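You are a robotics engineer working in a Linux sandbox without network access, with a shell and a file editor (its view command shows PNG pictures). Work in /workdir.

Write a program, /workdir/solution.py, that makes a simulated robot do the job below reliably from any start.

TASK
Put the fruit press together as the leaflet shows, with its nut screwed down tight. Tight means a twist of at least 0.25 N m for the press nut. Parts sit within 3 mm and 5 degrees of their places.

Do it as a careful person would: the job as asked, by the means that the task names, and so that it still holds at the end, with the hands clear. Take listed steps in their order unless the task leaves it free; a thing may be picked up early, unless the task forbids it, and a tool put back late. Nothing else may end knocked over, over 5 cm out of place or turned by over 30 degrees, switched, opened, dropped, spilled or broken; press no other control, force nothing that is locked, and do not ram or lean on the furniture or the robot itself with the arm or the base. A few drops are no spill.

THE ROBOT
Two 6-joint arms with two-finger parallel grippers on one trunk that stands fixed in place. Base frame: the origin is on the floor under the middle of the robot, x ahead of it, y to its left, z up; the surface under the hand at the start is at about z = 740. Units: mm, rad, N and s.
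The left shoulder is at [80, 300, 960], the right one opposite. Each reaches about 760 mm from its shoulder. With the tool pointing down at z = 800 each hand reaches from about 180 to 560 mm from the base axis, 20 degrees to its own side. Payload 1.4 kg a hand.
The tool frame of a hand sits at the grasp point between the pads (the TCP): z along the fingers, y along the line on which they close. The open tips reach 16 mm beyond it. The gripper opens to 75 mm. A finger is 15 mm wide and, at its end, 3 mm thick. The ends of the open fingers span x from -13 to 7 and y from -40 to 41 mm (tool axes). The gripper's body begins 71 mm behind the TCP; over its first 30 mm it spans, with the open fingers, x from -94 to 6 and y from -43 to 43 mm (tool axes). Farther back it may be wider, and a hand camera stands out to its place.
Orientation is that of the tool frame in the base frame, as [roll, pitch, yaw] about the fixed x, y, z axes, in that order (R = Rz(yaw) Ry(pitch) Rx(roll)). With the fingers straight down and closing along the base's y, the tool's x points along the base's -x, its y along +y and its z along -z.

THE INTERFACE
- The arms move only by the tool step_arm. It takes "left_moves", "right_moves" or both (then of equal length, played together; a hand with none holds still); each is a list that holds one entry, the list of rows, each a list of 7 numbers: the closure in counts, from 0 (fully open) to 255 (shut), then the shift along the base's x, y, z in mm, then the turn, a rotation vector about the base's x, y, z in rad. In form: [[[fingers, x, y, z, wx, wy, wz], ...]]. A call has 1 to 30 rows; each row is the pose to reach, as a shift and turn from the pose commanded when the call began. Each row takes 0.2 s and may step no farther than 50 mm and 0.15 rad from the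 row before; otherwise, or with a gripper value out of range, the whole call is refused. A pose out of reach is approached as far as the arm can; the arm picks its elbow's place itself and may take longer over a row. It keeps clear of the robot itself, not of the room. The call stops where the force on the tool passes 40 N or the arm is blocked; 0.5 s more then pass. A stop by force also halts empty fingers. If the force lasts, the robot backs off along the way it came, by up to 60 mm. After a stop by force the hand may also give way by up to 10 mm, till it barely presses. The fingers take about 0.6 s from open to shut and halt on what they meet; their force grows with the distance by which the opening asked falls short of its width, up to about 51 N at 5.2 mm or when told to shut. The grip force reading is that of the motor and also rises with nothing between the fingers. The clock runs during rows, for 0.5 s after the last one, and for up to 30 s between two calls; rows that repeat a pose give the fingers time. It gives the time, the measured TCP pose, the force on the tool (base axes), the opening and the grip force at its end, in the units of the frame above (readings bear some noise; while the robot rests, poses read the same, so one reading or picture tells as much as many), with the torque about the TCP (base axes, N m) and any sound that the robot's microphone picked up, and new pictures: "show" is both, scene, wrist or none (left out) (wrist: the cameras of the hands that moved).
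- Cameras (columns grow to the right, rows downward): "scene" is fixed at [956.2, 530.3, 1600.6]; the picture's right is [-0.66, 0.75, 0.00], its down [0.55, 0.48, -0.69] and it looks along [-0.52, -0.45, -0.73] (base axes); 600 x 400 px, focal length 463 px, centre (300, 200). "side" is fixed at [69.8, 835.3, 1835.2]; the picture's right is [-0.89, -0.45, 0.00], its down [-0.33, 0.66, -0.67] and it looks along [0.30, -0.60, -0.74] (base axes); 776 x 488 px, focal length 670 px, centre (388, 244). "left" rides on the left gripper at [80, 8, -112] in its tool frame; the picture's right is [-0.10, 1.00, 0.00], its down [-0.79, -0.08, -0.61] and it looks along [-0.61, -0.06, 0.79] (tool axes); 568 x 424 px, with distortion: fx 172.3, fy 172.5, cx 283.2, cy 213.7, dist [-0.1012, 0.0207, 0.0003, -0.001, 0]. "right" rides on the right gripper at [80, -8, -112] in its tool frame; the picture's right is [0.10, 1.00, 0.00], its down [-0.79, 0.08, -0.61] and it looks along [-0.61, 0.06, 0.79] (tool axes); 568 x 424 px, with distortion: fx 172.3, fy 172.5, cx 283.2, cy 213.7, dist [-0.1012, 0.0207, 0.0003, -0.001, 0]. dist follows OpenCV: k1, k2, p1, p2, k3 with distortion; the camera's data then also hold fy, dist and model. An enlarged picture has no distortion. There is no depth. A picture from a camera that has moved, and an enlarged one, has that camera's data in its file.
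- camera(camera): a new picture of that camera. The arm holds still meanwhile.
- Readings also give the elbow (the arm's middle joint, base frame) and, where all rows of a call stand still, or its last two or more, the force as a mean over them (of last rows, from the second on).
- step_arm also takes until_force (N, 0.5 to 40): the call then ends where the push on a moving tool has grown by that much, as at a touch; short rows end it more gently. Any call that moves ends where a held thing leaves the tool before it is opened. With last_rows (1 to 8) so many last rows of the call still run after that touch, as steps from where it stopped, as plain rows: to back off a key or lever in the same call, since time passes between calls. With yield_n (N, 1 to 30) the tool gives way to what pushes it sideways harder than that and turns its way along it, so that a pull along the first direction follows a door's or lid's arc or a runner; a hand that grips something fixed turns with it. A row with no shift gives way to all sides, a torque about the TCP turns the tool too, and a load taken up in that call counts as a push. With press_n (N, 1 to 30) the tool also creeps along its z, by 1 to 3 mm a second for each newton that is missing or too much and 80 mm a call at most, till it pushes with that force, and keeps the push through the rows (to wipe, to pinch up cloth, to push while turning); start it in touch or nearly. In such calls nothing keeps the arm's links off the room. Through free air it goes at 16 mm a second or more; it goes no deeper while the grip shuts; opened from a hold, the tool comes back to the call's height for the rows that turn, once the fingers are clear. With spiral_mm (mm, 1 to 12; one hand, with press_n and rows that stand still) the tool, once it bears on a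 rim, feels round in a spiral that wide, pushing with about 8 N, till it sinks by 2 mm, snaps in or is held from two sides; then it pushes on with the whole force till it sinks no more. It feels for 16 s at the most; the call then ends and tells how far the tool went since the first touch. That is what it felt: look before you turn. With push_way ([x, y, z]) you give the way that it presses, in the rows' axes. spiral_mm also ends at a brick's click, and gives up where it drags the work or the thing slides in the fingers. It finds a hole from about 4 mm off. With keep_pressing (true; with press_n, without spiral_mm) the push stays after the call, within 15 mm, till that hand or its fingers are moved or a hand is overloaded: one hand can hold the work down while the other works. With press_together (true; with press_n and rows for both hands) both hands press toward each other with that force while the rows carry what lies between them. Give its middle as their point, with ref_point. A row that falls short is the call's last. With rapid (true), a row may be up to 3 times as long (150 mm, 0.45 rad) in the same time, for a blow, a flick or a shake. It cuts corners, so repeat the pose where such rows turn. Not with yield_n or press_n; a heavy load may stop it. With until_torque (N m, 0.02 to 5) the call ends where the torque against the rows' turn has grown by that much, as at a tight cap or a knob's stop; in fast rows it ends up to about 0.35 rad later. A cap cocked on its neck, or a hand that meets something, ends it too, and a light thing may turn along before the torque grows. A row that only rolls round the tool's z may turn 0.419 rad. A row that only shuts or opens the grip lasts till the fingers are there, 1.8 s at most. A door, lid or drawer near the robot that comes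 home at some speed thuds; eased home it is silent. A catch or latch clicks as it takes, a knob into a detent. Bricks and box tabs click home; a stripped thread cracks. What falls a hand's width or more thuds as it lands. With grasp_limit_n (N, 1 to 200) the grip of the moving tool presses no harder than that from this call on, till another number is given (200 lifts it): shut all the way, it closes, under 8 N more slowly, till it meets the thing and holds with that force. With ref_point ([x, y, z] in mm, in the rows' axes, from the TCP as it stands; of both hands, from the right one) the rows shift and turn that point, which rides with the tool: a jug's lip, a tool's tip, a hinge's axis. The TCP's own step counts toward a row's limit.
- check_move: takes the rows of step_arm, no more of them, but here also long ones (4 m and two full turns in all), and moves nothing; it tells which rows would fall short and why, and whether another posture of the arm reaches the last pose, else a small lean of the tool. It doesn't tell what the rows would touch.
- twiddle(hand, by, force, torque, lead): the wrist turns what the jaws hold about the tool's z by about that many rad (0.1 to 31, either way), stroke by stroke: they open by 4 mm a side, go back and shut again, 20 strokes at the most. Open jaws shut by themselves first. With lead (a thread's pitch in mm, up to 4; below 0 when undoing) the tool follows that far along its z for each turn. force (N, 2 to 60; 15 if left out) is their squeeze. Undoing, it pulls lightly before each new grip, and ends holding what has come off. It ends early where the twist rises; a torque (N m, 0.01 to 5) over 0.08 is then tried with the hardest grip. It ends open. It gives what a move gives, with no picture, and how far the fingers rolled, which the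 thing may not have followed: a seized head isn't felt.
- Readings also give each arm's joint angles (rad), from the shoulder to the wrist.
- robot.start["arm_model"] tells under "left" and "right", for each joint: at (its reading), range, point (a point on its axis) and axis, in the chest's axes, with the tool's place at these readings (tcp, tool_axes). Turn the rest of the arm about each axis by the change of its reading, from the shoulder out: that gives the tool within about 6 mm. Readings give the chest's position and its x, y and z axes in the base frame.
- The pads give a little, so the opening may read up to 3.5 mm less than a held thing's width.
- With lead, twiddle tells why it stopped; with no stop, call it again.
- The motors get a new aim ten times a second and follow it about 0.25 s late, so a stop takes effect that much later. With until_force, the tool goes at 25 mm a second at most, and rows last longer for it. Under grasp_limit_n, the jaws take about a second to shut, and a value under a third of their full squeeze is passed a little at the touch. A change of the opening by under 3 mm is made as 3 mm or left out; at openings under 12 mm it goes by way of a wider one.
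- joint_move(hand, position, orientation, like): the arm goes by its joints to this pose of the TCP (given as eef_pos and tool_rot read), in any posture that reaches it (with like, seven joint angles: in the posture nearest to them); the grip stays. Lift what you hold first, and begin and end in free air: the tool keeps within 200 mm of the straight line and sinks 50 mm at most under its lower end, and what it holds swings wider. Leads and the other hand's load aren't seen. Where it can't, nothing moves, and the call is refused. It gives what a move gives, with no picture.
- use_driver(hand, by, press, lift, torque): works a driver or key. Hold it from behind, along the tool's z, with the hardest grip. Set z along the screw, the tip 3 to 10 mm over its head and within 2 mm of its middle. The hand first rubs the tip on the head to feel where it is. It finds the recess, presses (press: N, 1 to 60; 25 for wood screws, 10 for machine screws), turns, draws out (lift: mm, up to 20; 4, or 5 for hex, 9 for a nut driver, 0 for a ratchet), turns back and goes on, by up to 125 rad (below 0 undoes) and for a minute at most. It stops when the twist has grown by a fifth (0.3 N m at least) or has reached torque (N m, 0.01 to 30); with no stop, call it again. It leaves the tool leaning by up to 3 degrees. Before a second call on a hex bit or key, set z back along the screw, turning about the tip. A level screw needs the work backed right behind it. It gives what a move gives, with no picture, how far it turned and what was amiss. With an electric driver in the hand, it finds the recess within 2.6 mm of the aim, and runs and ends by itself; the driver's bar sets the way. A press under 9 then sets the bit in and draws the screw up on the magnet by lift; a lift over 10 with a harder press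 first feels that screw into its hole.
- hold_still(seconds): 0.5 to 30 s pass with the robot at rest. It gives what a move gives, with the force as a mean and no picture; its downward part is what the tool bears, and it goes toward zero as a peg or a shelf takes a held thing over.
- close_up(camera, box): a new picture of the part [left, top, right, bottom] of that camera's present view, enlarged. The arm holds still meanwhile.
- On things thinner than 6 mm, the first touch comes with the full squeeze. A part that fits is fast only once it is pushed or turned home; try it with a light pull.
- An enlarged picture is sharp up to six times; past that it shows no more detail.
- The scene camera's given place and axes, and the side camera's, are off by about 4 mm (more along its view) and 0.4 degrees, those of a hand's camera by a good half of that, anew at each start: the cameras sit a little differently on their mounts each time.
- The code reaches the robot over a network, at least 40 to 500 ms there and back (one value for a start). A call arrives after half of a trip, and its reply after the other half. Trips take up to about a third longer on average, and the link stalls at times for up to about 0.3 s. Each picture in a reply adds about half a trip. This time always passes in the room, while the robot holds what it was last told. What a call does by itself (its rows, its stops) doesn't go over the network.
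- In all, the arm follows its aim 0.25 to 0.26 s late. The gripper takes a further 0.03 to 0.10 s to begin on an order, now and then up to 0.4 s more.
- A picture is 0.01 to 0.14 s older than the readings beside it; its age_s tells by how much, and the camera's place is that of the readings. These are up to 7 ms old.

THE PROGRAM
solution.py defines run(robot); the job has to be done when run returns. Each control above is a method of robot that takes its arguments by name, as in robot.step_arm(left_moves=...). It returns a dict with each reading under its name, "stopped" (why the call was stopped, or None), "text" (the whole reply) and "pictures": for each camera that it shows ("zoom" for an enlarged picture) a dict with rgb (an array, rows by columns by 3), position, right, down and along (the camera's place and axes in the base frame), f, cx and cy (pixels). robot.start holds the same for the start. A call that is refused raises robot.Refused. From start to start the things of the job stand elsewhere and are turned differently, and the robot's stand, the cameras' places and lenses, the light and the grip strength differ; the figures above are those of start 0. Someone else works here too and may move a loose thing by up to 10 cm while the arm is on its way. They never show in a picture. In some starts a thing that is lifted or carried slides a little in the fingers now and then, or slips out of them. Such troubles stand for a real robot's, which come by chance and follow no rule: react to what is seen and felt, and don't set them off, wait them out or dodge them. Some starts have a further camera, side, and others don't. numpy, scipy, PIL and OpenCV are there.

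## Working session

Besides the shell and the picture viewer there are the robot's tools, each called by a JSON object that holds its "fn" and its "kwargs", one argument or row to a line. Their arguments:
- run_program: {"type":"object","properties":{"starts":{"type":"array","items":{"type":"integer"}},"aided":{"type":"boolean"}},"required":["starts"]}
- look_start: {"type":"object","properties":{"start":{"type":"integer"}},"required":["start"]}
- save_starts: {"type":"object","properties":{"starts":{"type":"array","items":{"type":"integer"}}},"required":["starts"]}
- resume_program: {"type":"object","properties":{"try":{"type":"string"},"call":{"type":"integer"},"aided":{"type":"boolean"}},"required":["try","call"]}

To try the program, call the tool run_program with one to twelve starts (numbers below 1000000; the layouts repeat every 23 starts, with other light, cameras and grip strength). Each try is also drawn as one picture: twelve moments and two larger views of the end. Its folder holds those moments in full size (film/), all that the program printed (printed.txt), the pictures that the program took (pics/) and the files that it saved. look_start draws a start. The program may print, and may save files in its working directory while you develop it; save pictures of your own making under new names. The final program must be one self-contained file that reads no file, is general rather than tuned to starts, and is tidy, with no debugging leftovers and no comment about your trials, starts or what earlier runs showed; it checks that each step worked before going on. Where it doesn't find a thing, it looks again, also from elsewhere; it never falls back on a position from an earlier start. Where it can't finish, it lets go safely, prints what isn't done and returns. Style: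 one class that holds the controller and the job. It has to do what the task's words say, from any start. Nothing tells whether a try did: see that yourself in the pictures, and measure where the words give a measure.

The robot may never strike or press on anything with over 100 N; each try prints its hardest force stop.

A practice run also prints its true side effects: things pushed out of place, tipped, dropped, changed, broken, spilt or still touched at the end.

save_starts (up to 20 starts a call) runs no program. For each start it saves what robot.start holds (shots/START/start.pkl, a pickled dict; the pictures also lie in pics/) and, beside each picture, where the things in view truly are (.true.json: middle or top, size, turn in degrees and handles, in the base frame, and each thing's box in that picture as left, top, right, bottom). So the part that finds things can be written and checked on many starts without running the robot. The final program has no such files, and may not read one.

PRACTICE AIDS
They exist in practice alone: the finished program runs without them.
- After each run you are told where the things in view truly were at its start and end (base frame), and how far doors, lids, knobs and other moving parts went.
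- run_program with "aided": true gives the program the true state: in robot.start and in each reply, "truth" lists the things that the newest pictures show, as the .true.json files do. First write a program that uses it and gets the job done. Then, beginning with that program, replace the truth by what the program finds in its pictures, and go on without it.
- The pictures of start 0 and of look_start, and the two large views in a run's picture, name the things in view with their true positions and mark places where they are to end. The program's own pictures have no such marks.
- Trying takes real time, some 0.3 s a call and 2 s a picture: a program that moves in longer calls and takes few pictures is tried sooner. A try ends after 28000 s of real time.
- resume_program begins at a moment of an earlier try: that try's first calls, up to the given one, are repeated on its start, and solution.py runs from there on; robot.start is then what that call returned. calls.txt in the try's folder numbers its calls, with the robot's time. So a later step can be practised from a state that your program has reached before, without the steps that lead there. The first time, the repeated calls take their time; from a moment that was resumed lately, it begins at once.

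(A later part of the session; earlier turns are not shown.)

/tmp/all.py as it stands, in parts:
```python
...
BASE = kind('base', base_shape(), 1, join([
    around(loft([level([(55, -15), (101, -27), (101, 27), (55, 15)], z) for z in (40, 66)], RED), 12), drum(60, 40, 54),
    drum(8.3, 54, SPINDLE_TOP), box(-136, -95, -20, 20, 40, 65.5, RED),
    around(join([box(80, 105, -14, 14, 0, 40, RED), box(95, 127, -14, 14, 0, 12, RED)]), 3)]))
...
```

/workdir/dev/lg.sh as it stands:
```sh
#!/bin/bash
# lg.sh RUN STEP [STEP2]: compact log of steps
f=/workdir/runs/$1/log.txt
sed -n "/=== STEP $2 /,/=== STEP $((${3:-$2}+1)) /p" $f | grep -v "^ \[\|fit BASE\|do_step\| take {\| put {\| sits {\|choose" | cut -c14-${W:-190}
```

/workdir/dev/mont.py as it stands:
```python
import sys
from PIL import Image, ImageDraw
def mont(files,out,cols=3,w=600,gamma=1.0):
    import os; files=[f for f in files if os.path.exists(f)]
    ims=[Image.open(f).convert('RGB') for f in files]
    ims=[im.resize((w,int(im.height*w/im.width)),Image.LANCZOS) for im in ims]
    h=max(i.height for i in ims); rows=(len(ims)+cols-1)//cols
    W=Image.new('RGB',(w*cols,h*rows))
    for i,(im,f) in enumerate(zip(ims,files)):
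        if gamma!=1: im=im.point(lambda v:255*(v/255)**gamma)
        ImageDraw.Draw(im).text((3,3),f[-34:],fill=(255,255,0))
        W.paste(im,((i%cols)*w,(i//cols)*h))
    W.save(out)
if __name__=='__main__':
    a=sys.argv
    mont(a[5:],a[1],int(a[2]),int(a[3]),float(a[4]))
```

```bash
cd /workdir; W=220 dev/lg.sh 021_start0 0 | head -120
```

```text
 === STEP 0 after call 31
   -> {strainer left merit 3.71 w3/17 lean 15 pad [ 0.  0. 32.] [515.9 90.7 748.0 y30.7 t0.0] -> [-115.4 0.0 45.0 y-0.0 t0.0]}
   travel left [513.7 94.4 828.6 y120.7 t165.0]
    park right
     . call 32 r 16 miss [-0.68 -0.77  1.02] F [ 1.4 -0.6  0.9] open 75.0
    . call 33 l 24 miss [-1.45  0.8  -3.3 ] F [-6.1  2.2  0. ] open 17.4
   fit shape4 (v15) sup 0.56 n 167 [-3.4 0.9 -2.1 | 0.2 -0.2 -0.6] [512.5 91.7 737.9 y30.1 t0.3] 
   fit STRAINER (v15) sup 0.36 n 75 [-0.1 -0.0 -0.0 | -0.0 0.1 0.2] [512.3 91.6 745.9 y30.3 t0.2] 
   TROUBLE the strainer is not where it was
  free_hand
   . call 36 l 4 miss [-0.05  0.69 -2.16] F [-1.3  0.5 -0.6] open 27.4
  hunt strainer[512.4 91.6 745.9 y30.1 t0.3] [-115.4 0.0 45.0 y0.0 t0.0]
   travel left [452.8 60.0 997.5 y-158.9 t154.2]
    . call 37 l 13 miss [1.12 0.73 0.2 ] F [ 2.7 -1.4  1.4] open 75.0
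   travel left [489.2 132.3 1003.1 y109.4 t159.9]
    . call 39 l 15 miss [ 1.13 -0.11 -2.68] F [-4.6  1.2 -2. ] open 75.0
   make_out strainer[512.4 91.7 745.9 y30.1 t0.3] (v16 v17 v18) <(2465, 3)> ([512.4 91.7 745.9 y30.1 t0.3] [399.0 -49.6 785.0 y-0.1 t0.0])
    fit STRAINER (v16 v17 v18) sup 0.63 n 195 [3.3 -0.7 3.4 | 0.1 0.2 0.5] [515.8 91.1 749.2 y30.6 t0.3] 
    fit STRAINER (v16 v17 v18) sup 0.26 n 84 [0.2 -2.7 1.0 | 0.2 0.0 0.0] [399.1 -52.2 786.0 y-0.0 t0.2] 
    fit STRAINER (v16 v17 v18) sup 0.23 n 119 [1.5 -0.9 0.2 | 0.0 0.0 1.3] [500.9 59.3 740.2 y109.3 t0.1] 
    fit STRAINER (v16 v17 v18) sup 0.22 n 136 [4.4 0.5 0.7 | -0.1 0.3 -0.1] [533.8 70.7 740.7 y71.9 t0.3] 
    fit STRAINER (v16 v17 v18) sup 0.24 n 112 [-3.0 -3.4 0.6 | 0.3 -0.2 1.7] [491.5 61.8 740.6 y73.7 t0.3] 
    fit STRAINER (v16 v17 v18) sup 0.25 n 134 [1.1 5.3 -0.4 | -0.4 0.2 2.9] [530.6 75.5 739.6 y110.9 t0.5] 
    fit STRAINER (v16 v17 v18) sup 0.30 n 90 [0.3 1.9 -0.5 | 0.1 0.1 1.2] [511.8 67.1 741.1 y140.8 t90.1] 
    fit STRAINER (v16 v17 v18) sup 0.31 n 142 [-2.8 -1.2 0.9 | -0.0 0.1 0.3] [506.3 48.5 742.5 y-172.1 t89.9] 
    fit STRAINER (v16 v17 v18) sup 0.35 n 133 [-4.7 -0.8 -0.2 | -0.1 -0.1 -0.7] [475.2 48.9 741.4 y-60.4 t90.0] 
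    fit STRAINER (v16 v17 v18) sup 0.34 n 150 [-1.6 -1.2 -0.6 | 0.3 -0.2 5.8] [493.4 41.9 741.0 y65.6 t89.8] 
    fit STRAINER (v16 v17 v18) sup 0.40 n 151 [1.2 0.7 -0.4 | -0.1 11.1 2.8] [641.2 43.9 885.2 y15.1 t117.9] 
    fit STRAINER (v16 v17 v18) sup 0.27 n 122 [3.5 -1.2 -2.6 | -4.6 1.0 -2.8] [649.2 28.8 890.9 y-168.9 t148.6] 
    fit STRAINER (v16 v17 v18) sup 0.41 n 154 [2.0 4.2 -5.3 | -2.6 14.0 -0.3] [650.2 24.0 891.1 y10.5 t137.4] 
    fit STRAINER (v16 v17 v18) sup 0.29 n 200 [-3.2 -0.9 -1.3 | 0.7 -1.8 -1.0] [639.3 18.1 855.7 y106.6 t124.5] 
    fit STRAINER (v16 v17 v18) sup 0.33 n 182 [0.4 0.8 -1.9 | -3.4 1.9 -0.7] [631.6 49.5 871.5 y12.6 t81.3] 
    fit STRAINER (v16 v17 v18) sup 0.34 n 178 [1.9 -5.2 -3.4 | -8.3 -5.4 -14.1] [652.0 20.8 888.9 y19.9 t146.7] 
    fit STRAINER (v16 v17 v18) sup 0.30 n 207 [-1.1 1.8 -0.7 | -9.0 -8.5 4.9] [660.2 10.8 853.3 y13.9 t76.7] 
    fit STRAINER (v16 v17 v18) sup 0.21 n 143 [-2.5 -1.4 -3.1 | 2.4 -2.9 1.3] [631.3 41.8 878.7 y-48.8 t134.8] 
    -> True
   -> {strainer left merit 3.82 w3/17 lean 15 pad [ 0.  0. 32.] [515.8 91.1 749.2 y-149.4 t0.3] -> [-115.4 0.0 45.0 y180.0 t0.0]}
   travel left [513.6 94.5 829.9 y120.6 t165.3]
    . call 42 l 8 miss [-1.09  0.76  0.67] F [ 1.9 -0.2  0.3] open 17.0
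   fit shape4 (v19) sup 0.42 n 188 [1.7 -1.1 1.3 | -0.1 0.0 -0.0] [514.1 90.7 739.2 y30.1 t0.2] 
   fit STRAINER (v19) sup 0.16 n 67 [-0.8 -0.5 0.0 | 0.1 -0.2 -0.4] [516.6 89.6 750.6 y-149.8 t0.3] 
   TROUBLE the strainer is not where it was
  free_hand
   . call 45 l 4 miss [-0.6   0.99 -1.71] F [-1.2 -0.3 -0.5] open 26.9
  hunt strainer[517.5 90.0 750.6 y-149.4 t0.2] [-115.4 0.0 45.0 y0.0 t0.0]
   travel left [458.1 57.8 997.5 y-158.9 t154.2]
    . call 46 l 13 miss [-0.56  1.51  0.76] F [ 2.6 -1.6  0.2] open 75.0
   travel left [487.5 150.0 997.5 y109.5 t154.2]
    . call 48 l 15 miss [ 0.62 -0.8  -0.14] F [ 1.  -0.7 -0.3] open 75.0
   make_out strainer[517.4 90.0 750.6 y-149.4 t0.2] (v20 v21 v22) <(2461, 3)> ([517.4 90.0 750.6 y-149.4 t0.2] [398.9 -49.6 785.0 y-0.1 t0.0])
    fit STRAINER (v20 v21 v22) sup 0.63 n 194 [-1.9 1.0 -0.9 | -0.1 0.2 0.1] [515.5 90.9 749.6 y-149.3 t0.3] 
    fit STRAINER (v20 v21 v22) sup 0.17 n 83 [2.5 -0.3 -0.2 | -0.0 0.2 -2.1] [401.4 -49.9 784.8 y-2.1 t0.2] 
    fit STRAINER (v20 v21 v22) sup 0.30 n 113 [-1.1 -1.4 0.5 | 0.1 -0.1 1.6] [498.3 58.9 740.5 y109.6 t0.1] 
    fit STRAINER (v20 v21 v22) sup 0.23 n 133 [2.6 1.1 0.8 | 0.1 0.4 0.2] [532.1 71.5 740.8 y72.2 t0.4] 
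    fit STRAINER (v20 v21 v22) sup 0.27 n 111 [-3.5 -2.7 -0.1 | 0.3 -0.2 1.2] [490.9 62.7 739.9 y73.2 t0.3] 
    fit STRAINER (v20 v21 v22) sup 0.22 n 140 [2.2 6.1 0.2 | -0.5 0.0 0.9] [531.6 76.5 740.2 y108.9 t0.5] 
    fit STRAINER (v20 v21 v22) sup 0.31 n 79 [-1.7 0.2 0.6 | -0.0 -0.2 -0.7] [509.8 65.5 742.2 y-1.2 t89.8] 
    fit STRAINER (v20 v21 v22) sup 0.38 n 131 [-5.1 -0.5 -0.1 | -0.1 -0.3 -1.8] [474.8 49.3 741.5 y-19.0 t89.8] 
    fit STRAINER (v20 v21 v22) sup 0.33 n 74 [-3.6 4.4 -0.5 | 0.1 -0.1 0.5] [520.3 52.6 741.1 y49.3 t89.9] 
    fit STRAINER (v20 v21 v22) sup 0.30 n 140 [-3.5 0.1 0.4 | 0.0 0.2 0.1] [505.5 49.8 742.0 y166.1 t89.8] 
    fit STRAINER (v20 v21 v22) sup 0.30 n 254 [-2.5 5.0 -2.9 | -1.7 -3.4 0.6] [644.7 32.4 848.5 y57.8 t106.0] 
    fit STRAINER (v20 v21 v22) sup 0.23 n 205 [-6.4 -0.1 -8.5 | 9.6 -6.2 -7.7] [698.3 104.4 825.8 y-5.2 t68.2] 
    fit STRAINER (v20 v21 v22) sup 0.41 n 178 [1.9 1.8 0.1 | -1.7 3.7 8.0] [635.5 16.1 863.2 y-158.6 t67.6] 
    fit STRAINER (v20 v21 v22) sup 0.31 n 156 [-6.2 0.3 -6.7 | -11.6 3.2 10.1] [662.3 98.1 843.9 y160.4 t131.0] 
    fit STRAINER (v20 v21 v22) sup 0.27 n 130 [3.5 -3.3 0.4 | 0.9 3.0 4.5] [643.6 35.7 885.2 y18.1 t136.3] 
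    fit STRAINER (v20 v21 v22) sup 0.24 n 171 [-2.1 -1.7 -0.9 | 11.4 -0.8 14.0] [669.7 9.5 839.3 y105.7 t54.4] 
    fit STRAINER (v20 v21 v22) sup 0.35 n 184 [-0.3 -1.2 0.7 | 1.6 9.3 -1.0] [629.7 50.6 874.9 y19.4 t101.7] 
    fit STRAINER (v20 v21 v22) sup 0.34 n 190 [-2.1 3.8 -7.9 | 2.9 14.6 -1.7] [646.4 33.3 888.5 y-165.3 t137.9] 
    -> True
   -> {strainer left merit 3.77 w3/17 lean 30 pad [ 0. -4. 34.] [515.5 90.9 749.6 y30.7 t0.3] -> [-115.4 0.0 45.0 y-0.0 t0.0]}
   travel left [514.7 92.9 830.2 y120.8 t150.2]
    . call 51 l 10 miss [-0.51  0.89 -0.88] F [-0.6  0.2  0.8] open 17.4
   fit shape4 (v23) sup 0.39 n 144 [-0.4 -0.4 -0.5 | -0.1 -0.3 -0.5] [513.8 90.2 738.7 y29.5 t0.5] 
   TROUBLE the holder is not where it was
  free_hand
   . call 54 l 4 miss [-0.19  2.09 -0.54] F [ 2.9  0.  -1.6] open 27.4
  hunt holder[514.1 90.6 739.2 y30.1 t0.2] [-115.4 0.0 45.0 y0.0 t0.0]
   travel left [454.6 58.8 997.5 y-158.9 t154.2]
    . call 55 l 15 miss [-0.34 -0.2   2.58] F [ 0.   1.5 -0.7] open 74.9
   travel left [491.2 131.1 1003.1 y109.4 t159.9]
    . call 57 l 15 miss [ 0.47  0.7  -3.85] F [-4.1  0.7 -1.3] open 74.9
   make_out holder[514.1 90.6 739.2 y30.1 t0.2] (v24 v25 v26) <(2460, 3)> ([514.1 90.6 739.2 y30.1 t0.2] [398.9 -49.6 785.0 y-0.1 t0.0])
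    fit shape4 (v24 v25 v26) sup 0.70 n 653 [2.4 0.6 0.4 | 0.8 -2.3 0.3] [516.5 91.2 739.6 y30.4 t2.6] 
    fit shape4 (v24 v25 v26) sup 0.21 n 339 [0.3 -5.5 1.9 | 0.3 -0.2 -1.0] [399.2 -55.1 786.9 y-1.1 t0.3] 
    fit shape4 (v24 v25 v26) sup 0.69 n 625 [1.4 0.5 -0.4 | -0.5 1.4 -1.8] [515.9 90.8 739.6 y-150.1 t1.5] 
    fit shape4 (v24 v25 v26) sup 0.70 n 654 [2.0 1.0 -0.3 | 0.7 -2.4 9.0] [516.5 91.2 739.7 y30.2 t2.5] 
    fit shape4 (v24 v25 v26) sup 0.70 n 651 [2.0 0.9 -0.4 | 1.0 -2.3 -11.6] [516.5 91.2 739.6 y30.7 t2.6] 
    fit shape4 (v24 v25 v26) sup 0.68 n 638 [1.4 0.5 -0.4 | -0.3 1.5 18.7] [515.9 90.8 739.6 y-150.7 t1.6] 
    fit shape4 (v24 v25 v26) sup 0.70 n 627 [-0.6 -0.5 -1.7 | 2.5 3.8 2.8] [515.7 90.7 739.7 y-150.2 t2.0] 
    fit shape4 (v24 v25 v26) sup 0.71 n 651 [3.0 -0.0 -3.6 | 3.7 -15.4 0.4] [516.7 91.3 739.6 y30.4 t3.1] 
    fit shape4 (v24 v25 v26) sup 0.70 n 625 [1.2 -1.9 -6.3 | 1.6 -13.7 5.8] [515.6 90.7 739.7 y-150.3 t2.2] 
    fit shape4 (v24 v25 v26) sup 0.28 n 457 [-0.7 3.0 4.5 | 2.5 -5.0 -0.4] [499.8 112.6 763.9 y-4.9 t85.8] 
    fit shape4 (v24 v25 v26) sup 0.71 n 635 [0.5 -2.7 -5.6 | -10.4 7.9 -0.9] [516.8 91.3 739.6 y30.4 t3.3] 
    fit shape4 (v24 v25 v26) sup 0.28 n 641 [-2.9 0.2 2.8 | -5.3 -8.3 10.8] [513.3 95.8 746.9 y119.6 t4.3] 
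    fit shape4 (v24 v25 v26) sup 0.70 n 650 [0.4 -0.3 -5.9 | 6.7 12.8 2.7] [516.8 91.2 739.6 y30.4 t3.3] 
    fit shape4 (v24 v25 v26) sup 0.28 n 766 [2.1 2.7 -1.9 | -3.2 -8.4 6.0] [518.8 94.9 744.2 y113.8 t22.0] 
    -> True
   -> {strainer left merit 3.79 w3/17 lean 30 pad [ 0.  0. 34.] [517.5 91.4 750.1 y-149.0 t2.1] -> [-115.4 0.0 45.0 y180.0 t0.0]}
   travel left [511.6 95.4 830.6 y119.8 t149.6]
    . call 60 l 13 miss [0.65 0.77 0.35] F [ 2.4  0.3 -0.7] open 17.4
   fit shape4 (v27) sup 0.55 n 147 [-1.8 -0.5 0.6 | 0.0 -0.2 -0.3] [514.7 90.8 740.2 y30.1 t2.8] 
   fit STRAINER (v27) sup 0.49 n 59 [-0.1 0.0 -0.0 | -0.0 -0.0 0.2] [515.6 90.9 750.7 y-149.2 t2.4] 
   . call 62 l 1 miss [-0.98  0.87 -2.24] F [-2.9  1.3  0.7] open 17.4
   . call 63 l 3 miss [-0.38 -0.23 -0.02] F [0.4 1.  1. ] open 17.4
   . call 64 l 1 miss [-0.87  0.19  0.1 ] F [-1.7  0.7  0.7] open 17.4
   . call 66 l 4 miss [-0.86 -0.7  -0.1 ] F [-0.7  0.6 -1.3] open 2.9
   travel left [398.9 -44.0 860.3 y89.9 t149.9]
    . call 67 l 10 miss [ 2.09  0.26 -0.49] F [ 0.3  1.  -0.1] open 2.9
   examine_hold left 0.06
    fit STRAINER (v28 v29) sup 0.56 n 81 [-0.5 2.0 -0.8 | 0.1 0.5 -0.3] [401.1 -46.2 816.7 y179.9 t0.3] 
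    fit STRAINER (v28 v29) sup 0.60 n 87 [-0.3 4.0 0.2 | 0.1 0.4 -0.4] [401.3 -44.2 817.7 y179.8 t0.2] 
    fit STRAINER (v28 v29) sup 0.64 n 95 [-0.1 7.4 1.0 | 1.2 0.3 -0.5] [401.5 -40.8 818.5 y179.7 t1.2] 
   . call 70 l 1 miss [1.16 0.74 0.01] F [-0.6  1.4 -0.5] open 2.9
   . call 71 l 1 miss [ 0.81 -0.59  2.03] F [ 0.6 -0.2  0.9] open 2.9
   . call 72 l 1 miss [ 0.47 -0.51  1.52] F [ 0.3 -0.5  0.6] open 2.9
   . call 73 l 1 miss [-0.67 -1.48  1.65] F [ 1.  -0.8  1.3] open 2.9
   . call 74 l 1 miss [-1.34 -0.17 -0.97] F [-1.1  1.4 -0.7] open 2.9
   . call 75 l 1 miss [-1.28  0.21 -0.44] F [-1.4 -0.1 -0.3] open 2.9
   . call 76 l 1 miss [-1.12 -1.76 -0.93] F [-1.6  2.7  0. ] open 2.9
   lower left [398.8 -49.4 785.0 y180.0 t0.0] 23.00
```

```bash
cd /workdir; d=runs/021_start0/fits; python dev/mont.py pics/m018.png 3 560 1 $d/015_shape4.jpg $d/015_STRAINER.jpg $d/019_shape4.jpg $d/023_shape4.jpg $d/027_shape4.jpg $d/028_STRAINER.jpg; ls runs/021_start0/pics | head -30
```

```text
000_left.json
000_left.png
000_right.json
000_right.png
000_scene.json
000_scene.png
000_side.json
000_side.png
009_zoom.json
009_zoom.png
010_zoom.json
010_zoom.png
014_zoom.json
014_zoom.png
016_zoom.json
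016_zoom.png
019_zoom.json
019_zoom.png
020_zoom.json
020_zoom.png
025_zoom.json
025_zoom.png
027_zoom.json
027_zoom.png
030_zoom.json
030_zoom.png
031_zoom.json
031_zoom.png
034_zoom.json
034_zoom.png
```

View /workdir/pics/m018.png

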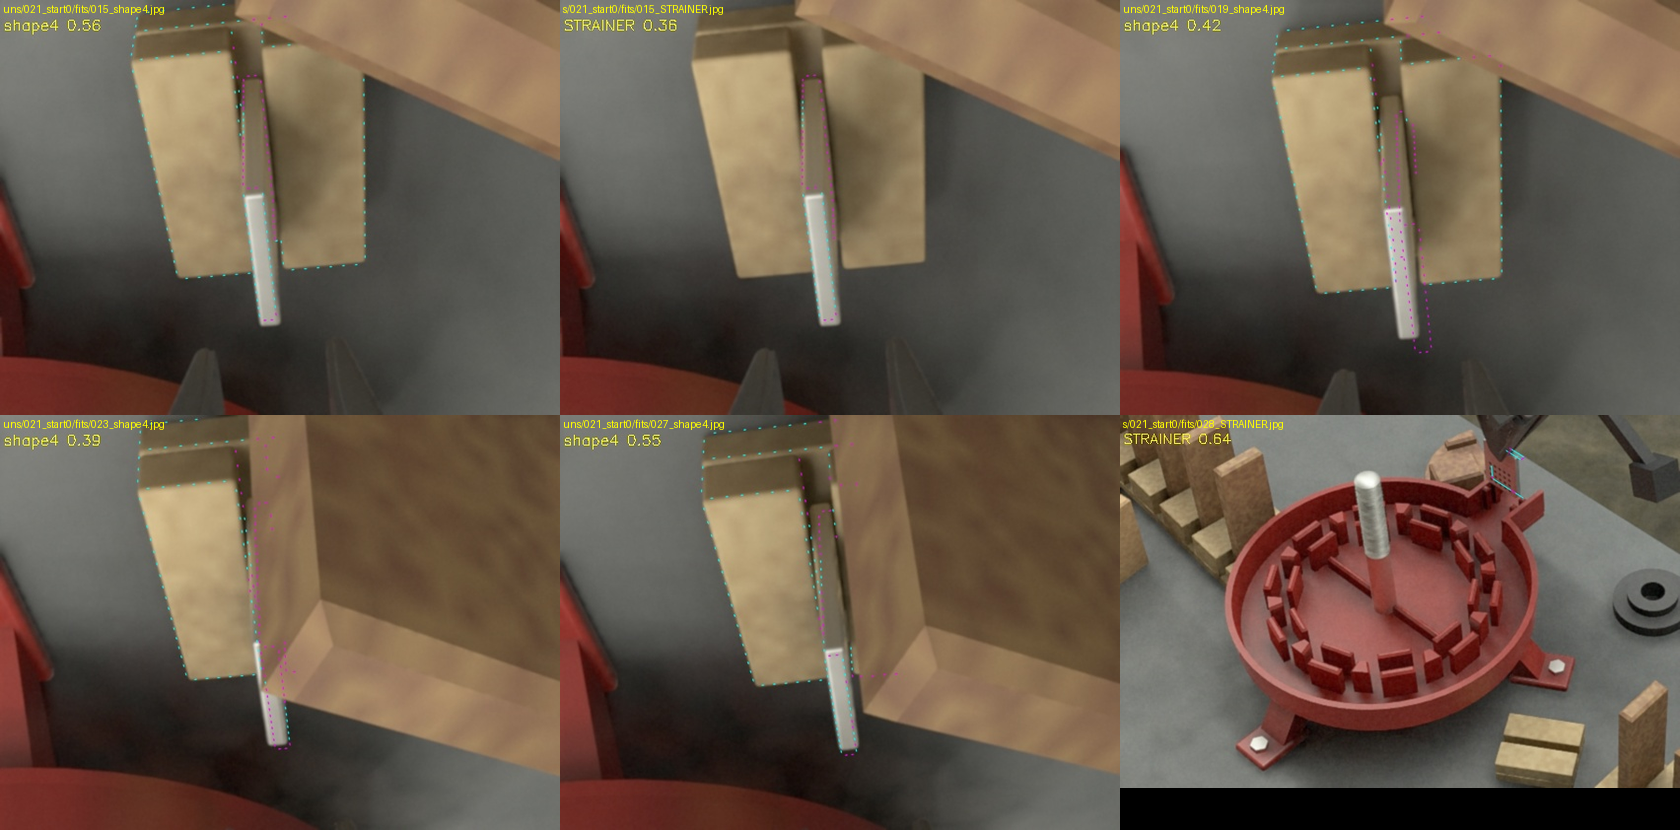

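```bash
cd /workdir; cat > dev/sum.sh <<'E'
#!/bin/bash
# sum.sh RUN [from] : key events only
sed -n "/=== STEP ${2:-0} /,/=== STEP $((${3:-20}+1)) /p" /workdir/runs/$1/log.txt | grep -v "^ \[\|fit BASE\|do_step\| take {\| put {\| choose\| \. call\| travel \| park \| leave \| examine_hold\| crank \| strain \|-> False\|-> True\| relay " | cut -c1-7,14-${W:-200} | sed 's/  */ /g'
E
chmod +x dev/sum.sh; dev/sum.sh 021_start0 1 16
```

```text
 192.6 === STEP 1 after call 83
 192.6 -> {half plate left merit 2.42 w7/21 lean 55 pad [ 11. -43. 33.] [357.5 -95.5 740.0 y-26.7 t0.0] -> [0.0 0.0 45.0 y-0.0 t0.0]}
 192.6 -> {half plate left merit 2.42 w7/21 lean 55 pad [ 11. -43. 33.] [357.5 -95.5 740.0 y-26.7 t0.0] -> [0.0 0.0 45.0 y-0.0 t0.0]}
 198.8 fit PLATE (v32) sup 0.63 n 258 [-0.8 -3.1 1.5 | -0.3 -0.6 1.0] [356.7 -98.7 741.5 y-25.6 t0.6] TRUE-EST [ 6.9 1.36 -1.86] yaw -117.0 tilt 0
 215.8 fit PLATE (v33 v34) sup 0.71 n 377 [-3.3 -0.7 -0.4 | -0.7 0.4 -0.1] [524.2 -50.6 827.5 y-0.2 t1.0] TRUE-EST [ 6.32 -0.68 0.55] yaw -90.0 tilt 1
 215.8 fit PLATE (v33 v34) sup 0.71 n 378 [-3.3 -0.7 -0.4 | -0.7 0.4 -0.2] [524.1 -50.6 827.5 y-0.2 t1.0] TRUE-EST [ 6.36 -0.65 0.57] yaw -90.0 tilt 1
 215.8 fit PLATE (v33 v34) sup 0.71 n 378 [-3.3 -0.7 -0.4 | -0.7 0.4 -0.2] [524.1 -50.6 827.5 y-0.2 t1.0] TRUE-EST [ 6.36 -0.65 0.57] yaw -90.0 tilt 1
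 227.0 lower left [514.1 -49.3 785.0 y-0.1 t0.0] 25.00
 228.5 jiggle left [519.2 -91.6 839.7 y179.0 t124.3] 3 3
 243.6 fit PLATE (v35 v36) sup 0.75 n 364 [1.8 1.0 -0.7 | -0.0 -0.4 0.3] [515.9 -48.4 784.3 y0.2 t0.4] TRUE-EST [ 5.71 -0.68 0.52] yaw -90.0 tilt 0
 243.6 === STEP 2 after call 113
 243.6 -> {half plate right merit 2.73 w34/48 lean 60 pad [33. 8. 36.] [338.9 -369.4 740.0 y1.6 t0.0] -> [0.0 0.0 45.0 y180.0 t0.0]}
 259.9 fit PLATE (v37) sup 0.74 n 181 [-1.3 1.8 -2.4 | -0.6 0.7 0.5] [337.7 -367.6 737.6 y2.1 t0.9] TRUE-EST [ 7.6 -1.66 2.78] yaw -88.0 tilt 0
 280.8 fit PLATE (v38 v39) sup 0.72 n 297 [-0.1 -1.4 0.2 | 0.2 -0.2 0.2] [500.4 -53.6 824.8 y179.9 t0.2] TRUE-EST [ 6.14 -1.51 0.23] yaw 90.0 tilt 1
 280.8 fit PLATE (v38 v39) sup 0.72 n 297 [-0.1 -1.5 0.2 | 0.2 -0.2 0.2] [500.4 -53.7 824.8 y179.9 t0.2] TRUE-EST [ 6.16 -1.46 0.26] yaw 90.0 tilt 1
 280.8 fit PLATE (v38 v39) sup 0.72 n 286 [-0.1 -1.5 0.3 | 0.0 -0.3 0.2] [500.4 -53.7 824.9 y179.9 t0.4] TRUE-EST [ 6.17 -1.44 0.23] yaw 90.0 tilt 1
 289.8 lower right [513.7 -49.2 785.0 y179.9 t0.0] 25.00
 298.2 fit PLATE (v40 v41) sup 0.77 n 300 [0.2 0.3 -0.6 | -0.1 -0.0 0.3] [513.9 -48.9 784.4 y-179.8 t0.1] TRUE-EST [ 6.61 -1.01 0.56] yaw 90.0 tilt 0
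 298.2 === STEP 3 after call 140
 298.2 -> {block right merit 3.90 w24/38 lean 30 pad [ 0. 34. 52.] [618.7 -346.9 740.0 y105.7 t0.0] -> [-0.0 25.5 67.0 y90.0 t0.0]}
 305.4 fit BLOCK (v42) sup 0.77 n 122 [-1.1 3.1 -3.5 | 0.2 -0.4 -0.2] [617.6 -343.8 736.5 y105.5 t0.5] TRUE-EST [ 7.66 -2.07 3.47] yaw -74.0 tilt 0
 321.4 fit BLOCK (v43 v44) sup 0.61 n 215 [-2.0 0.1 -0.2 | -0.1 1.2 -0.0] [511.3 -17.7 837.0 y89.6 t1.3] TRUE-EST [ 5.91 -0.37 -0.03] yaw -90.0 tilt 1
 321.4 fit BLOCK (v43 v44) sup 0.61 n 215 [-2.2 0.0 -0.1 | -0.1 1.4 -0.1] [511.2 -17.8 837.2 y89.6 t1.5] TRUE-EST [ 5.97 -0.33 -0.15] yaw -90.0 tilt 1
 321.4 fit BLOCK (v43 v44) sup 0.61 n 215 [-2.2 0.0 -0.1 | -0.1 1.4 -0.1] [511.2 -17.8 837.2 y89.6 t1.5] TRUE-EST [ 5.98 -0.33 -0.16] yaw -90.0 tilt 1
 324.6 lower right [513.8 -23.6 807.0 y89.9 t0.0] 12.00
 337.5 fit BLOCK (v45 v46) sup 0.66 n 250 [1.2 1.0 -0.8 | 0.4 -0.1 0.2] [515.1 -22.5 806.2 y90.1 t0.4] TRUE-EST [ 5.92 -1.29 0.77] yaw -90.0 tilt 0
 337.5 === STEP 4 after call 165
 337.5 -> {block right merit 3.78 w24/38 lean 30 pad [ 0. 34. 58.] [615.5 -246.6 740.0 y93.9 t0.0] -> [0.0 -25.5 67.0 y90.0 t0.0]}
 343.4 fit BLOCK (v47) sup 0.78 n 68 [-3.4 0.3 -3.7 | -0.0 0.1 -0.3] [612.1 -246.4 736.3 y93.6 t0.2] TRUE-EST [ 8.8 -0.66 3.66] yaw -86.0 tilt 0
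 355.9 fit BLOCK (v48 v49) sup 0.67 n 209 [0.6 -0.3 0.4 | -0.5 0.5 -0.1] [511.8 -81.5 838.0 y90.3 t0.9] TRUE-EST [ 5.78 -0.81 0.04] yaw -90.0 tilt 0
 355.9 fit BLOCK (v48 v49) sup 0.68 n 209 [0.6 -0.2 0.4 | -0.4 0.6 -0.1] [511.8 -81.4 838.0 y90.3 t0.9] TRUE-EST [ 5.74 -0.84 -0. ] yaw -90.0 tilt 0
 355.9 fit BLOCK (v48 v49) sup 0.68 n 209 [0.6 -0.2 0.4 | -0.4 0.6 -0.1] [511.8 -81.4 838.0 y90.3 t0.9] TRUE-EST [ 5.74 -0.84 -0.01] yaw -90.0 tilt 0
 361.4 lower right [513.8 -74.5 807.0 y89.9 t0.0] 12.00
 367.5 fit BLOCK (v50 v51) sup 0.71 n 220 [1.0 0.6 -1.0 | 0.1 -0.1 -0.2] [514.8 -73.8 806.0 y89.7 t0.2] TRUE-EST [ 6.33 -1.08 1.05] yaw -90.0 tilt 0
 367.5 === STEP 5 after call 185
 367.5 -> {stave left merit 3.71 w10/24 lean 45 pad [ 0. 3. 91.] [498.9 289.6 748.0 y90.2 t0.0] -> [63.9 20.8 45.0 y18.0 t0.0]}
 380.2 fit shape12 (v52) sup 0.71 n 619 [-3.8 0.5 -0.4 | 0.6 -0.2 -0.1] [495.2 248.1 739.6 y90.2 t0.6] 
 380.2 fit STAVE (v52) sup 0.53 n 106 [-0.1 0.1 0.0 | 0.1 0.0 -0.2] [495.0 290.2 748.0 y89.9 t0.7] TRUE-EST [ 9.13 -2.58 -0.04] yaw -90.0 tilt 0
 395.1 fit STAVE (v53 v54) sup 0.66 n 121 [0.5 -0.2 0.1 | 0.0 -0.3 -0.1] [577.5 -27.1 822.1 y17.8 t0.3] TRUE-EST [ 5.69 -0.96 -0.13] yaw -162.0 tilt 1
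 395.1 fit STAVE (v53 v54) sup 0.65 n 118 [0.5 -0.4 0.1 | 0.0 -0.3 -0.1] [577.5 -27.3 822.1 y17.7 t0.3] TRUE-EST [ 5.69 -0.83 -0.08] yaw -162.0 tilt 1
 395.1 fit STAVE (v53 v54) sup 0.65 n 119 [0.5 -0.3 0.1 | 0.0 -0.2 -0.1] [577.5 -27.3 822.1 y17.7 t0.3] TRUE-EST [ 5.69 -0.83 -0.09] yaw -162.0 tilt 1
 400.6 lower left [577.6 -28.4 785.0 y18.0 t0.0] 24.00
 408.3 fit STAVE (v55 v56) sup 0.60 n 124 [0.5 -0.3 0.1 | 0.1 0.1 -0.2] [578.1 -28.7 785.1 y17.8 t0.1] TRUE-EST [ 5.83 -0.22 -0.14] yaw -162.0 tilt 0
 408.3 === STEP 6 after call 207
 408.3 -> {stave right merit 3.89 w10/24 lean 40 pad [ 0. -3. 87.] [505.6 -340.8 748.0 y84.3 t0.0] -> [63.9 -20.8 45.0 y162.0 t0.0]}
 421.3 fit shape12 (v57) sup 0.71 n 505 [-0.6 -1.0 -1.4 | -0.3 0.2 -0.2] [513.3 -258.1 738.6 y84.2 t0.3] 
 421.3 fit STAVE (v57) sup 0.67 n 106 [-0.1 -0.3 -0.0 | -0.2 0.1 0.2] [504.6 -341.9 747.0 y84.4 t0.5] TRUE-EST [8.18 0.5 0.99] yaw -96.0 tilt 0
 434.6 fit STAVE (v58 v59) sup 0.73 n 119 [-0.1 0.2 -0.4 | -0.0 -0.1 0.3] [579.1 -69.9 821.9 y162.5 t0.6] TRUE-EST [6.45 0.03 0.09] yaw -18.0 tilt 1
 434.6 fit STAVE (v58 v59) sup 0.75 n 116 [-0.1 0.3 -0.6 | 0.1 -0.1 0.3] [579.1 -69.8 821.7 y162.5 t0.7] TRUE-EST [ 6.43 -0.02 0.28] yaw -18.0 tilt 1
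 434.6 fit STAVE (v58 v59) sup 0.76 n 116 [-0.1 0.3 -0.6 | 0.1 -0.1 0.3] [579.1 -69.8 821.7 y162.5 t0.7] TRUE-EST [ 6.43 -0.05 0.28] yaw -18.0 tilt 1
 441.0 lower right [577.7 -70.0 785.0 y162.0 t0.0] 24.00
 448.5 fit STAVE (v60 v61) sup 0.74 n 123 [0.5 -0.0 0.6 | -0.1 -0.0 0.0] [578.2 -70.1 785.6 y162.0 t0.1] TRUE-EST [ 5.81 0.05 -0.61] yaw -18.0 tilt 0
 448.5 === STEP 7 after call 229
 448.5 -> {stave left merit 3.93 w10/24 lean 30 pad [ 0. 6. 86.] [495.3 163.7 746.8 y90.2 t0.6] -> [39.5 54.4 45.0 y54.0 t0.0]}
 462.0 fit shape11 (v62) sup 0.71 n 451 [2.7 -2.3 0.1 | -0.3 0.1 -0.1] [497.8 245.5 739.7 y90.1 t0.2] 
 462.0 fit STAVE (v62) sup 0.58 n 106 [-0.1 0.2 0.0 | 0.0 0.0 -0.4] [497.9 161.6 747.4 y89.7 t0.3] TRUE-EST [ 6.15 -0.4 0.65] yaw -90.0 tilt 0
 474.4 fit STAVE (v63 v64) sup 0.49 n 136 [0.6 -0.0 -0.1 | 0.3 -0.2 -0.5] [552.7 6.0 820.3 y53.2 t0.6] TRUE-EST [ 6.13 -1.51 -0.34] yaw -126.0 tilt 0
 474.4 fit STAVE (v63 v64) sup 0.49 n 135 [0.6 -0.0 -0.2 | 0.4 -0.1 -0.5] [552.7 6.0 820.3 y53.3 t0.7] TRUE-EST [ 6.08 -1.47 -0.27] yaw -126.0 tilt 0
 474.4 fit STAVE (v63 v64) sup 0.46 n 111 [8.6 -5.8 -14.0 | -0.9 -1.7 -0.1] [560.7 0.2 806.4 y53.7 t1.4] TRUE-EST [-0.6 3.22 13.57] yaw -126.0 tilt 0
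 479.5 lower left [553.3 5.1 785.0 y54.0 t0.0] 24.00
 487.1 fit STAVE (v65 v66) sup 0.56 n 149 [0.0 -0.1 0.3 | 0.0 0.1 -1.0] [553.4 5.0 785.3 y53.0 t0.1] TRUE-EST [ 6.53 -0.95 -0.29] yaw -126.0 tilt 0
 487.1 === STEP 8 after call 250
 487.1 -> {stave right merit 3.96 w10/24 lean 20 pad [ 0. 6. 85.] [509.3 -299.9 746.8 y84.2 t0.3] -> [39.5 -54.4 45.0 y126.0 t0.0]}
 500.0 fit shape11 (v67) sup 0.71 n 539 [0.2 0.4 0.1 | 0.0 0.1 0.3] [513.6 -257.8 738.6 y84.5 t0.4] 
 500.0 fit STAVE (v67) sup 0.63 n 106 [-0.1 -0.4 0.0 | -0.2 0.0 0.4] [509.5 -300.0 746.9 y84.8 t0.6] TRUE-EST [8.26 0.55 1.12] yaw -96.0 tilt 0
 512.5 fit STAVE (v68 v69) sup 0.67 n 93 [-0.5 0.1 -0.5 | 0.1 0.2 -0.1] [553.2 -103.8 820.5 y125.6 t0.1] TRUE-EST [ 5.66 -0.19 -0.48] yaw -54.0 tilt 0
 512.5 fit STAVE (v68 v69) sup 0.66 n 94 [-0.6 0.1 -1.0 | -0.1 0.5 -0.2] [553.2 -103.8 820.0 y125.5 t0.5] TRUE-EST [ 5.43 -0.35 0.02] yaw -54.0 tilt 0
 512.5 fit STAVE (v68 v69) sup 0.67 n 94 [-0.6 0.2 -1.2 | -0.2 0.6 -0.2] [553.2 -103.7 819.8 y125.6 t0.6] TRUE-EST [ 5.3 -0.48 0.22] yaw -54.0 tilt 0
 517.7 lower right [553.3 -103.6 785.0 y126.0 t0.0] 24.00
 525.4 fit STAVE (v70 v71) sup 0.74 n 137 [-0.3 -0.3 0.6 | 0.1 0.2 0.4] [552.9 -103.8 785.6 y126.4 t0.3] TRUE-EST [ 5.93 -0.05 -0.58] yaw -54.0 tilt 0
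 525.4 === STEP 9 after call 271
 525.4 -> {stave right merit 4.12 w10/24 lean 15 pad [ 0. 0. 85.] [513.6 -257.7 746.6 y84.5 t0.4] -> [0.0 -67.2 45.0 y90.0 t0.0]}
 531.1 fit shape10 (v72) sup 0.70 n 542 [0.9 -0.5 1.5 | -0.0 -0.1 -0.1] [514.5 -258.2 740.1 y84.4 t0.3] 
 531.1 fit STAVE (v72) sup 0.56 n 89 [-0.1 -0.3 0.1 | -0.2 0.0 0.3] [514.4 -258.5 748.2 y84.7 t0.5] TRUE-EST [ 7.54 1.04 -0.17] yaw -96.0 tilt 0
 543.0 fit STAVE (v73 v74) sup 0.75 n 115 [-0.3 0.5 -0.8 | 0.3 0.1 -0.4] [515.2 -113.2 818.5 y89.7 t0.2] TRUE-EST [ 6.76 -0.66 -1.53] yaw -90.0 tilt 0
 543.0 fit STAVE (v73 v74) sup 0.77 n 115 [-0.5 0.5 -1.9 | 0.2 0.5 -0.1] [515.0 -113.1 817.5 y89.9 t0.5] TRUE-EST [ 6.63 -0.75 -0.47] yaw -90.0 tilt 0
 543.0 fit STAVE (v73 v74) sup 0.77 n 115 [-0.6 0.6 -1.9 | 0.2 0.5 -0.1] [515.0 -113.1 817.4 y90.0 t0.5] TRUE-EST [ 6.6 -0.76 -0.38] yaw -90.0 tilt 0
 547.2 lower right [513.8 -116.3 785.0 y90.0 t0.0] 24.00
 554.8 fit STAVE (v75 v76) sup 0.73 n 135 [0.0 0.2 0.4 | 0.2 0.1 0.9] [513.7 -116.2 785.4 y90.9 t0.2] TRUE-EST [ 6.21 -0.62 -0.41] yaw -89.0 tilt 0
 554.8 === STEP 10 after call 290
 554.8 -> {stave right merit 4.08 w10/24 lean 30 pad [ 0. 0. 86.] [518.5 -216.4 747.9 y84.4 t0.3] -> [0.0 67.2 45.0 y90.0 t0.0]}
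 560.6 fit shape9 (v77) sup 0.72 n 475 [-0.2 1.5 0.6 | 0.3 -0.2 -0.1] [514.3 -256.7 740.7 y84.3 t0.1] 
 560.6 fit STAVE (v77) sup 0.62 n 96 [-0.1 -0.2 -0.0 | -0.0 0.0 0.7] [518.4 -215.1 748.7 y85.0 t0.0] TRUE-EST [ 7.65 -0.94 -0.69] yaw -94.0 tilt 0
 573.7 fit STAVE (v78 v79) sup 0.69 n 152 [0.3 0.6 -1.9 | 0.3 -0.1 -0.1] [518.3 18.6 821.6 y89.7 t0.9] TRUE-EST [ 6.16 -1.03 -0.62] yaw -90.0 tilt 1
 573.7 fit STAVE (v78 v79) sup 0.69 n 152 [0.4 0.6 -2.6 | 0.3 -0.3 -0.2] [518.4 18.6 820.9 y89.6 t1.0] TRUE-EST [ 6.2 -1. 0.12] yaw -90.0 tilt 1
 573.7 fit STAVE (v78 v79) sup 0.69 n 152 [0.4 0.6 -2.6 | 0.3 -0.3 -0.2] [518.4 18.6 820.9 y89.6 t1.0] TRUE-EST [ 6.21 -0.99 0.16] yaw -90.0 tilt 1
 577.7 lower right [513.7 18.1 785.0 y90.0 t0.0] 24.00
 579.3 jiggle right [507.8 17.9 894.6 y-179.7 t150.1] 3 3
 593.2 fit STAVE (v80 v81) sup 0.76 n 154 [-0.1 -0.1 0.6 | -0.1 0.2 -0.0] [513.7 17.9 785.6 y89.9 t0.2] TRUE-EST [ 6.14 -0.92 -0.62] yaw -89.0 tilt 0
 593.2 === STEP 11 after call 311
 593.2 -> {stave right merit 3.81 w10/24 lean 20 pad [ 0. -6. 89.] [522.7 -173.2 748.7 y84.3 t0.1] -> [-39.5 54.4 45.0 y126.0 t0.0]}
 599.2 fit shape8 (v82) sup 0.68 n 325 [0.3 -1.3 -0.4 | -0.2 0.1 0.0] [514.6 -258.1 740.3 y84.3 t0.2] 
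 599.2 fit STAVE (v82) sup 0.59 n 106 [-0.1 -0.4 0.0 | -0.2 0.0 0.5] [522.8 -174.9 748.1 y84.8 t0.4] TRUE-EST [ 7.19 0.56 -0.08] yaw -96.0 tilt 0
 612.1 fit STAVE (v83 v84) sup 0.72 n 123 [-0.7 0.3 -0.4 | 0.0 0.2 -0.1] [473.7 5.0 821.6 y125.7 t0.2] TRUE-EST [ 6.41 -1.12 -0.58] yaw -54.0 tilt 0
 612.1 fit STAVE (v83 v84) sup 0.71 n 129 [-0.5 0.4 -0.1 | 1.2 -1.2 -0.2] [474.0 5.1 821.9 y125.6 t1.9] TRUE-EST [ 7.43 -0.18 -0.89] yaw -54.0 tilt 0
 612.1 fit STAVE (v83 v84) sup 0.71 n 129 [-0.5 0.4 -0.0 | 1.3 -1.2 -0.2] [474.0 5.1 821.9 y125.6 t2.0] TRUE-EST [ 7.46 -0.16 -0.91] yaw -54.0 tilt 0
 621.8 lower right [474.2 5.1 785.0 y126.0 t0.0] 24.00
 629.6 fit STAVE (v85 v86) sup 0.76 n 156 [-0.1 -0.3 0.8 | -0.0 0.3 0.1] [474.1 4.8 785.8 y126.1 t0.3] TRUE-EST [ 6.67 -0.89 -0.79] yaw -54.0 tilt 0
 629.6 === STEP 12 after call 335
 629.6 -> {stave left merit 3.76 w10/24 lean 35 pad [ 0. -6. 91.] [497.8 203.5 747.5 y90.1 t0.2] -> [-39.5 -54.4 45.0 y54.0 t0.0]}
 642.7 fit shape10 (v87) sup 0.71 n 523 [0.1 0.9 0.0 | 0.2 -0.1 0.1] [497.8 246.4 739.7 y90.2 t0.4] 
 642.7 fit STAVE (v87) sup 0.59 n 106 [-0.1 0.1 -0.0 | 0.1 0.0 -0.2] [497.8 204.5 747.4 y90.1 t0.5] TRUE-EST [ 6.25 -1.1 0.63] yaw -90.0 tilt 0
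 656.0 fit STAVE (v88 v89) sup 0.74 n 122 [-0.1 -0.5 -0.7 | -0.1 0.3 0.2] [477.1 -103.4 822.3 y54.2 t0.4] TRUE-EST [ 6.74 -0.83 -1.27] yaw -126.0 tilt 0
 656.0 fit STAVE (v88 v89) sup 0.75 n 123 [-0.3 -0.3 -1.1 | 0.1 0.5 0.1] [476.9 -103.2 821.9 y54.2 t0.4] TRUE-EST [ 6.75 -0.83 -0.87] yaw -126.0 tilt 0
 656.0 fit STAVE (v88 v89) sup 0.75 n 123 [-0.3 -0.3 -1.2 | 0.1 0.5 0.1] [476.9 -103.2 821.9 y54.2 t0.4] TRUE-EST [ 6.75 -0.83 -0.86] yaw -126.0 tilt 0
 667.1 lower left [474.1 -103.5 785.0 y54.0 t0.0] 24.00
 668.7 jiggle left [472.6 -102.2 896.1 y143.6 t145.0] 3 3
 682.3 fit STAVE (v90 v91) sup 0.76 n 126 [0.0 0.1 0.6 | 0.1 0.3 -0.0] [474.2 -103.4 785.6 y54.0 t0.3] TRUE-EST [ 6.57 -0.53 -0.56] yaw -126.0 tilt 0
 682.3 === STEP 13 after call 363
 682.3 -> {stave left merit 4.08 w10/24 lean 25 pad [ 0. 0. 86.] [497.7 246.5 747.7 y90.2 t0.4] -> [-63.9 20.8 45.0 y-18.0 t0.0]}
 688.3 fit shape9 (v92) sup 0.70 n 514 [-0.7 0.4 0.6 | -0.1 0.0 -0.2] [497.0 246.9 740.3 y90.0 t0.3] 
 688.3 fit STAVE (v92) sup 0.59 n 106 [-0.1 0.3 0.0 | 0.2 0.0 -0.3] [496.9 247.2 748.3 y89.7 t0.5] TRUE-EST [ 7.12 -1.74 -0.28] yaw -90.0 tilt 0
 702.2 fit STAVE (v93 v94) sup 0.63 n 103 [0.7 -0.0 -0.3 | -0.1 -0.4 -0.3] [451.3 -26.3 819.6 y-18.3 t0.6] TRUE-EST [ 6.16 -1.4 -2.57] yaw 162.0 tilt 1
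 702.2 fit STAVE (v93 v94) sup 0.66 n 104 [1.0 0.8 -1.5 | 0.5 -0.7 -0.3] [451.6 -25.6 818.4 y-18.3 t1.2] TRUE-EST [ 6.07 -1.62 -1.35] yaw 162.0 tilt 1
 702.2 fit STAVE (v93 v94) sup 0.66 n 104 [1.1 0.9 -1.5 | 0.7 -0.8 -0.3] [451.7 -25.4 818.3 y-18.3 t1.4] TRUE-EST [ 6.05 -1.64 -1.28] yaw 162.0 tilt 1
 712.3 lower left [449.8 -28.3 785.0 y-18.0 t0.0] 24.00
 720.0 fit STAVE (v95 v96) sup 0.72 n 109 [-0.2 0.3 0.7 | 0.2 0.1 -0.2] [449.5 -28.0 785.7 y-18.3 t0.2] TRUE-EST [ 6.35 -1.88 -0.71] yaw 162.0 tilt 0
 720.0 === STEP 14 after call 387
 720.0 -> {stave left merit 4.10 w10/24 lean 25 pad [ 0. 0. 86.] [497.0 330.9 748.7 y90.0 t0.3] -> [-63.9 -20.8 45.0 y18.0 t0.0]}
 726.8 fit shape8 (v97) sup 0.67 n 383 [0.1 1.2 -0.1 | 0.3 -0.1 -0.1] [497.1 248.1 740.2 y89.9 t0.6] 
 726.8 fit STAVE (v97) sup 0.57 n 106 [-0.1 0.2 0.0 | 0.2 0.0 -0.3] [497.1 332.2 749.0 y89.6 t0.7] TRUE-EST [ 6.97 -2.59 -1.02] yaw -90.0 tilt 0
 740.9 fit STAVE (v98 v99) sup 0.69 n 86 [-0.1 0.1 -0.2 | 0.0 0.1 0.0] [447.9 -68.7 818.3 y17.9 t0.5] TRUE-EST [ 6.86 -0.9 -3.26] yaw -162.0 tilt 1
 740.9 fit STAVE (v98 v99) sup 0.74 n 85 [-0.4 0.8 -2.7 | 0.6 0.2 -0.0] [447.7 -68.0 815.8 y17.9 t1.1] TRUE-EST [ 6.98 -1.1 -0.78] yaw -162.0 tilt 1
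 740.9 fit STAVE (v98 v99) sup 0.74 n 84 [-0.4 0.8 -2.8 | 0.7 0.2 -0.1] [447.7 -67.9 815.7 y17.8 t1.1] TRUE-EST [ 6.97 -1.1 -0.68] yaw -162.0 tilt 1
 748.3 lower left [449.7 -69.8 785.0 y18.0 t0.0] 24.00
 751.3 jiggle left [447.9 -64.1 879.9 y107.9 t154.9] 3 3
 759.3 jiggle left [447.9 -64.1 879.6 y107.9 t154.9] 6.50 3
 769.8 jiggle left [447.9 -64.1 879.6 y107.9 t154.9] 4 7
 782.9 fit STAVE (v100 v101) sup 0.78 n 99 [-0.1 -0.0 0.4 | 0.0 0.0 -0.2] [449.5 -69.8 785.4 y17.8 t0.0] TRUE-EST [ 6.48 -1.2 -0.37] yaw -162.0 tilt 0
 782.9 === STEP 15 after call 415
 782.9 -> {hoop left merit 3.96 w14/28 lean 30 pad [70. 0. 20.] [637.3 304.6 740.0 y80.5 t0.0] -> [0.0 0.0 126.0 y70.0 t0.0]}
 788.9 fit HOOP (v102) sup 0.72 n 173 [-2.3 1.5 -2.0 | 0.3 0.4 -0.0] [635.0 306.1 738.0 y80.4 t0.5] TRUE-EST [ 9.92 -3.03 1.46] yaw -83.0 tilt 0
 800.7 fit HOOP (v103 v104) sup 0.60 n 223 [-0.3 -1.6 3.1 | -2.7 -0.3 1.1] [516.0 -51.9 910.9 y71.2 t3.5] TRUE-EST [ 5.23 -0.76 -1.38] yaw -96.0 tilt 3
 800.7 fit HOOP (v103 v104) sup 0.67 n 226 [-2.3 -2.4 3.1 | -3.1 1.0 1.8] [514.0 -52.7 910.9 y71.9 t3.7] TRUE-EST [ 7.01 -0.06 -1.34] yaw -96.0 tilt 3
 800.7 fit HOOP (v103 v104) sup 0.68 n 226 [-2.3 -2.3 3.1 | -3.1 1.0 1.9] [514.0 -52.7 910.9 y72.1 t3.7] TRUE-EST [ 7.02 -0.09 -1.34] yaw -96.0 tilt 3
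 809.8 lower left [513.5 -49.0 874.0 y70.0 t0.0] 15.00
 818.1 fit HOOP (v105 v106) sup 0.67 n 338 [-1.4 -2.6 -1.0 | -1.1 -0.1 0.4] [512.1 -51.6 865.0 y70.4 t1.2] TRUE-EST [6.93 1.4 0.55] yaw -97.0 tilt 0
 818.1 -> {hoop left merit 3.95 w14/28 lean 25 pad [70. 0. 20.] [512.1 -51.6 865.0 y170.4 t1.2] -> [0.0 0.0 126.0 y180.0 t0.0] NUDGE}
 824.4 fit HOOP (v107 v108) sup 0.65 n 425 [0.2 2.4 2.2 | 0.4 0.4 -6.0] [512.3 -49.3 867.2 y164.4 t0.8] TRUE-EST [ 6.61 -0.86 -1.67] yaw -97.0 tilt 0
 838.4 fit HOOP (v109 v110) sup 0.61 n 429 [0.6 0.9 1.1 | -0.3 0.1 -4.1] [514.2 -48.2 867.1 y175.8 t0.3] TRUE-EST [ 6.73 -0.82 -2.57] yaw -80.0 tilt 0
 838.4 === STEP 16 after call 452
 838.4 -> {collar left merit 4.05 w36/50 lean 35 pad [ 0. 0. 19.] [365.4 60.2 740.0 y0.0 t0.0] -> [0.0 0.0 133.0 y30.0 t0.0]}
 845.5 fit COLLAR (v111) sup 0.73 n 139 [1.1 -2.3 -0.9 | -0.3 -0.0 -0.0] [366.5 57.9 739.1 y0.0 t0.3] TRUE-EST [5.55 1.1 0.93] yaw -102.0 tilt 0
 857.5 fit COLLAR (v112 v113) sup 0.67 n 202 [1.6 -3.6 0.3 | -0.3 -0.9 -0.4] [515.0 -53.5 924.0 y29.4 t1.3] TRUE-EST [ 6.12 -1.66 -1.01] yaw -84.0 tilt 1
 857.5 fit COLLAR (v112 v113) sup 0.67 n 200 [1.7 -3.8 0.2 | -0.4 -0.9 -0.4] [515.1 -53.6 924.0 y29.4 t1.4] TRUE-EST [ 6.07 -1.55 -0.96] yaw -84.0 tilt 1
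 857.5 fit COLLAR (v112 v113) sup 0.67 n 200 [1.7 -3.8 0.2 | -0.4 -0.9 -0.4] [515.1 -53.6 923.9 y29.4 t1.4] TRUE-EST [ 6.06 -1.53 -0.94] yaw -84.0 tilt 1
 863.0 lower left [513.6 -49.2 873.0 y30.0 t0.0] 37.00
 871.2 fit COLLAR (v114 v115) sup 0.72 n 232 [0.2 -0.8 0.4 | -0.2 -0.2 -0.0] [513.8 -50.0 873.4 y30.0 t0.3] TRUE-EST [ 6.21 -1.01 -0.44] yaw -84.0 tilt 0
 871.2 === STEP 17 after call 471
```

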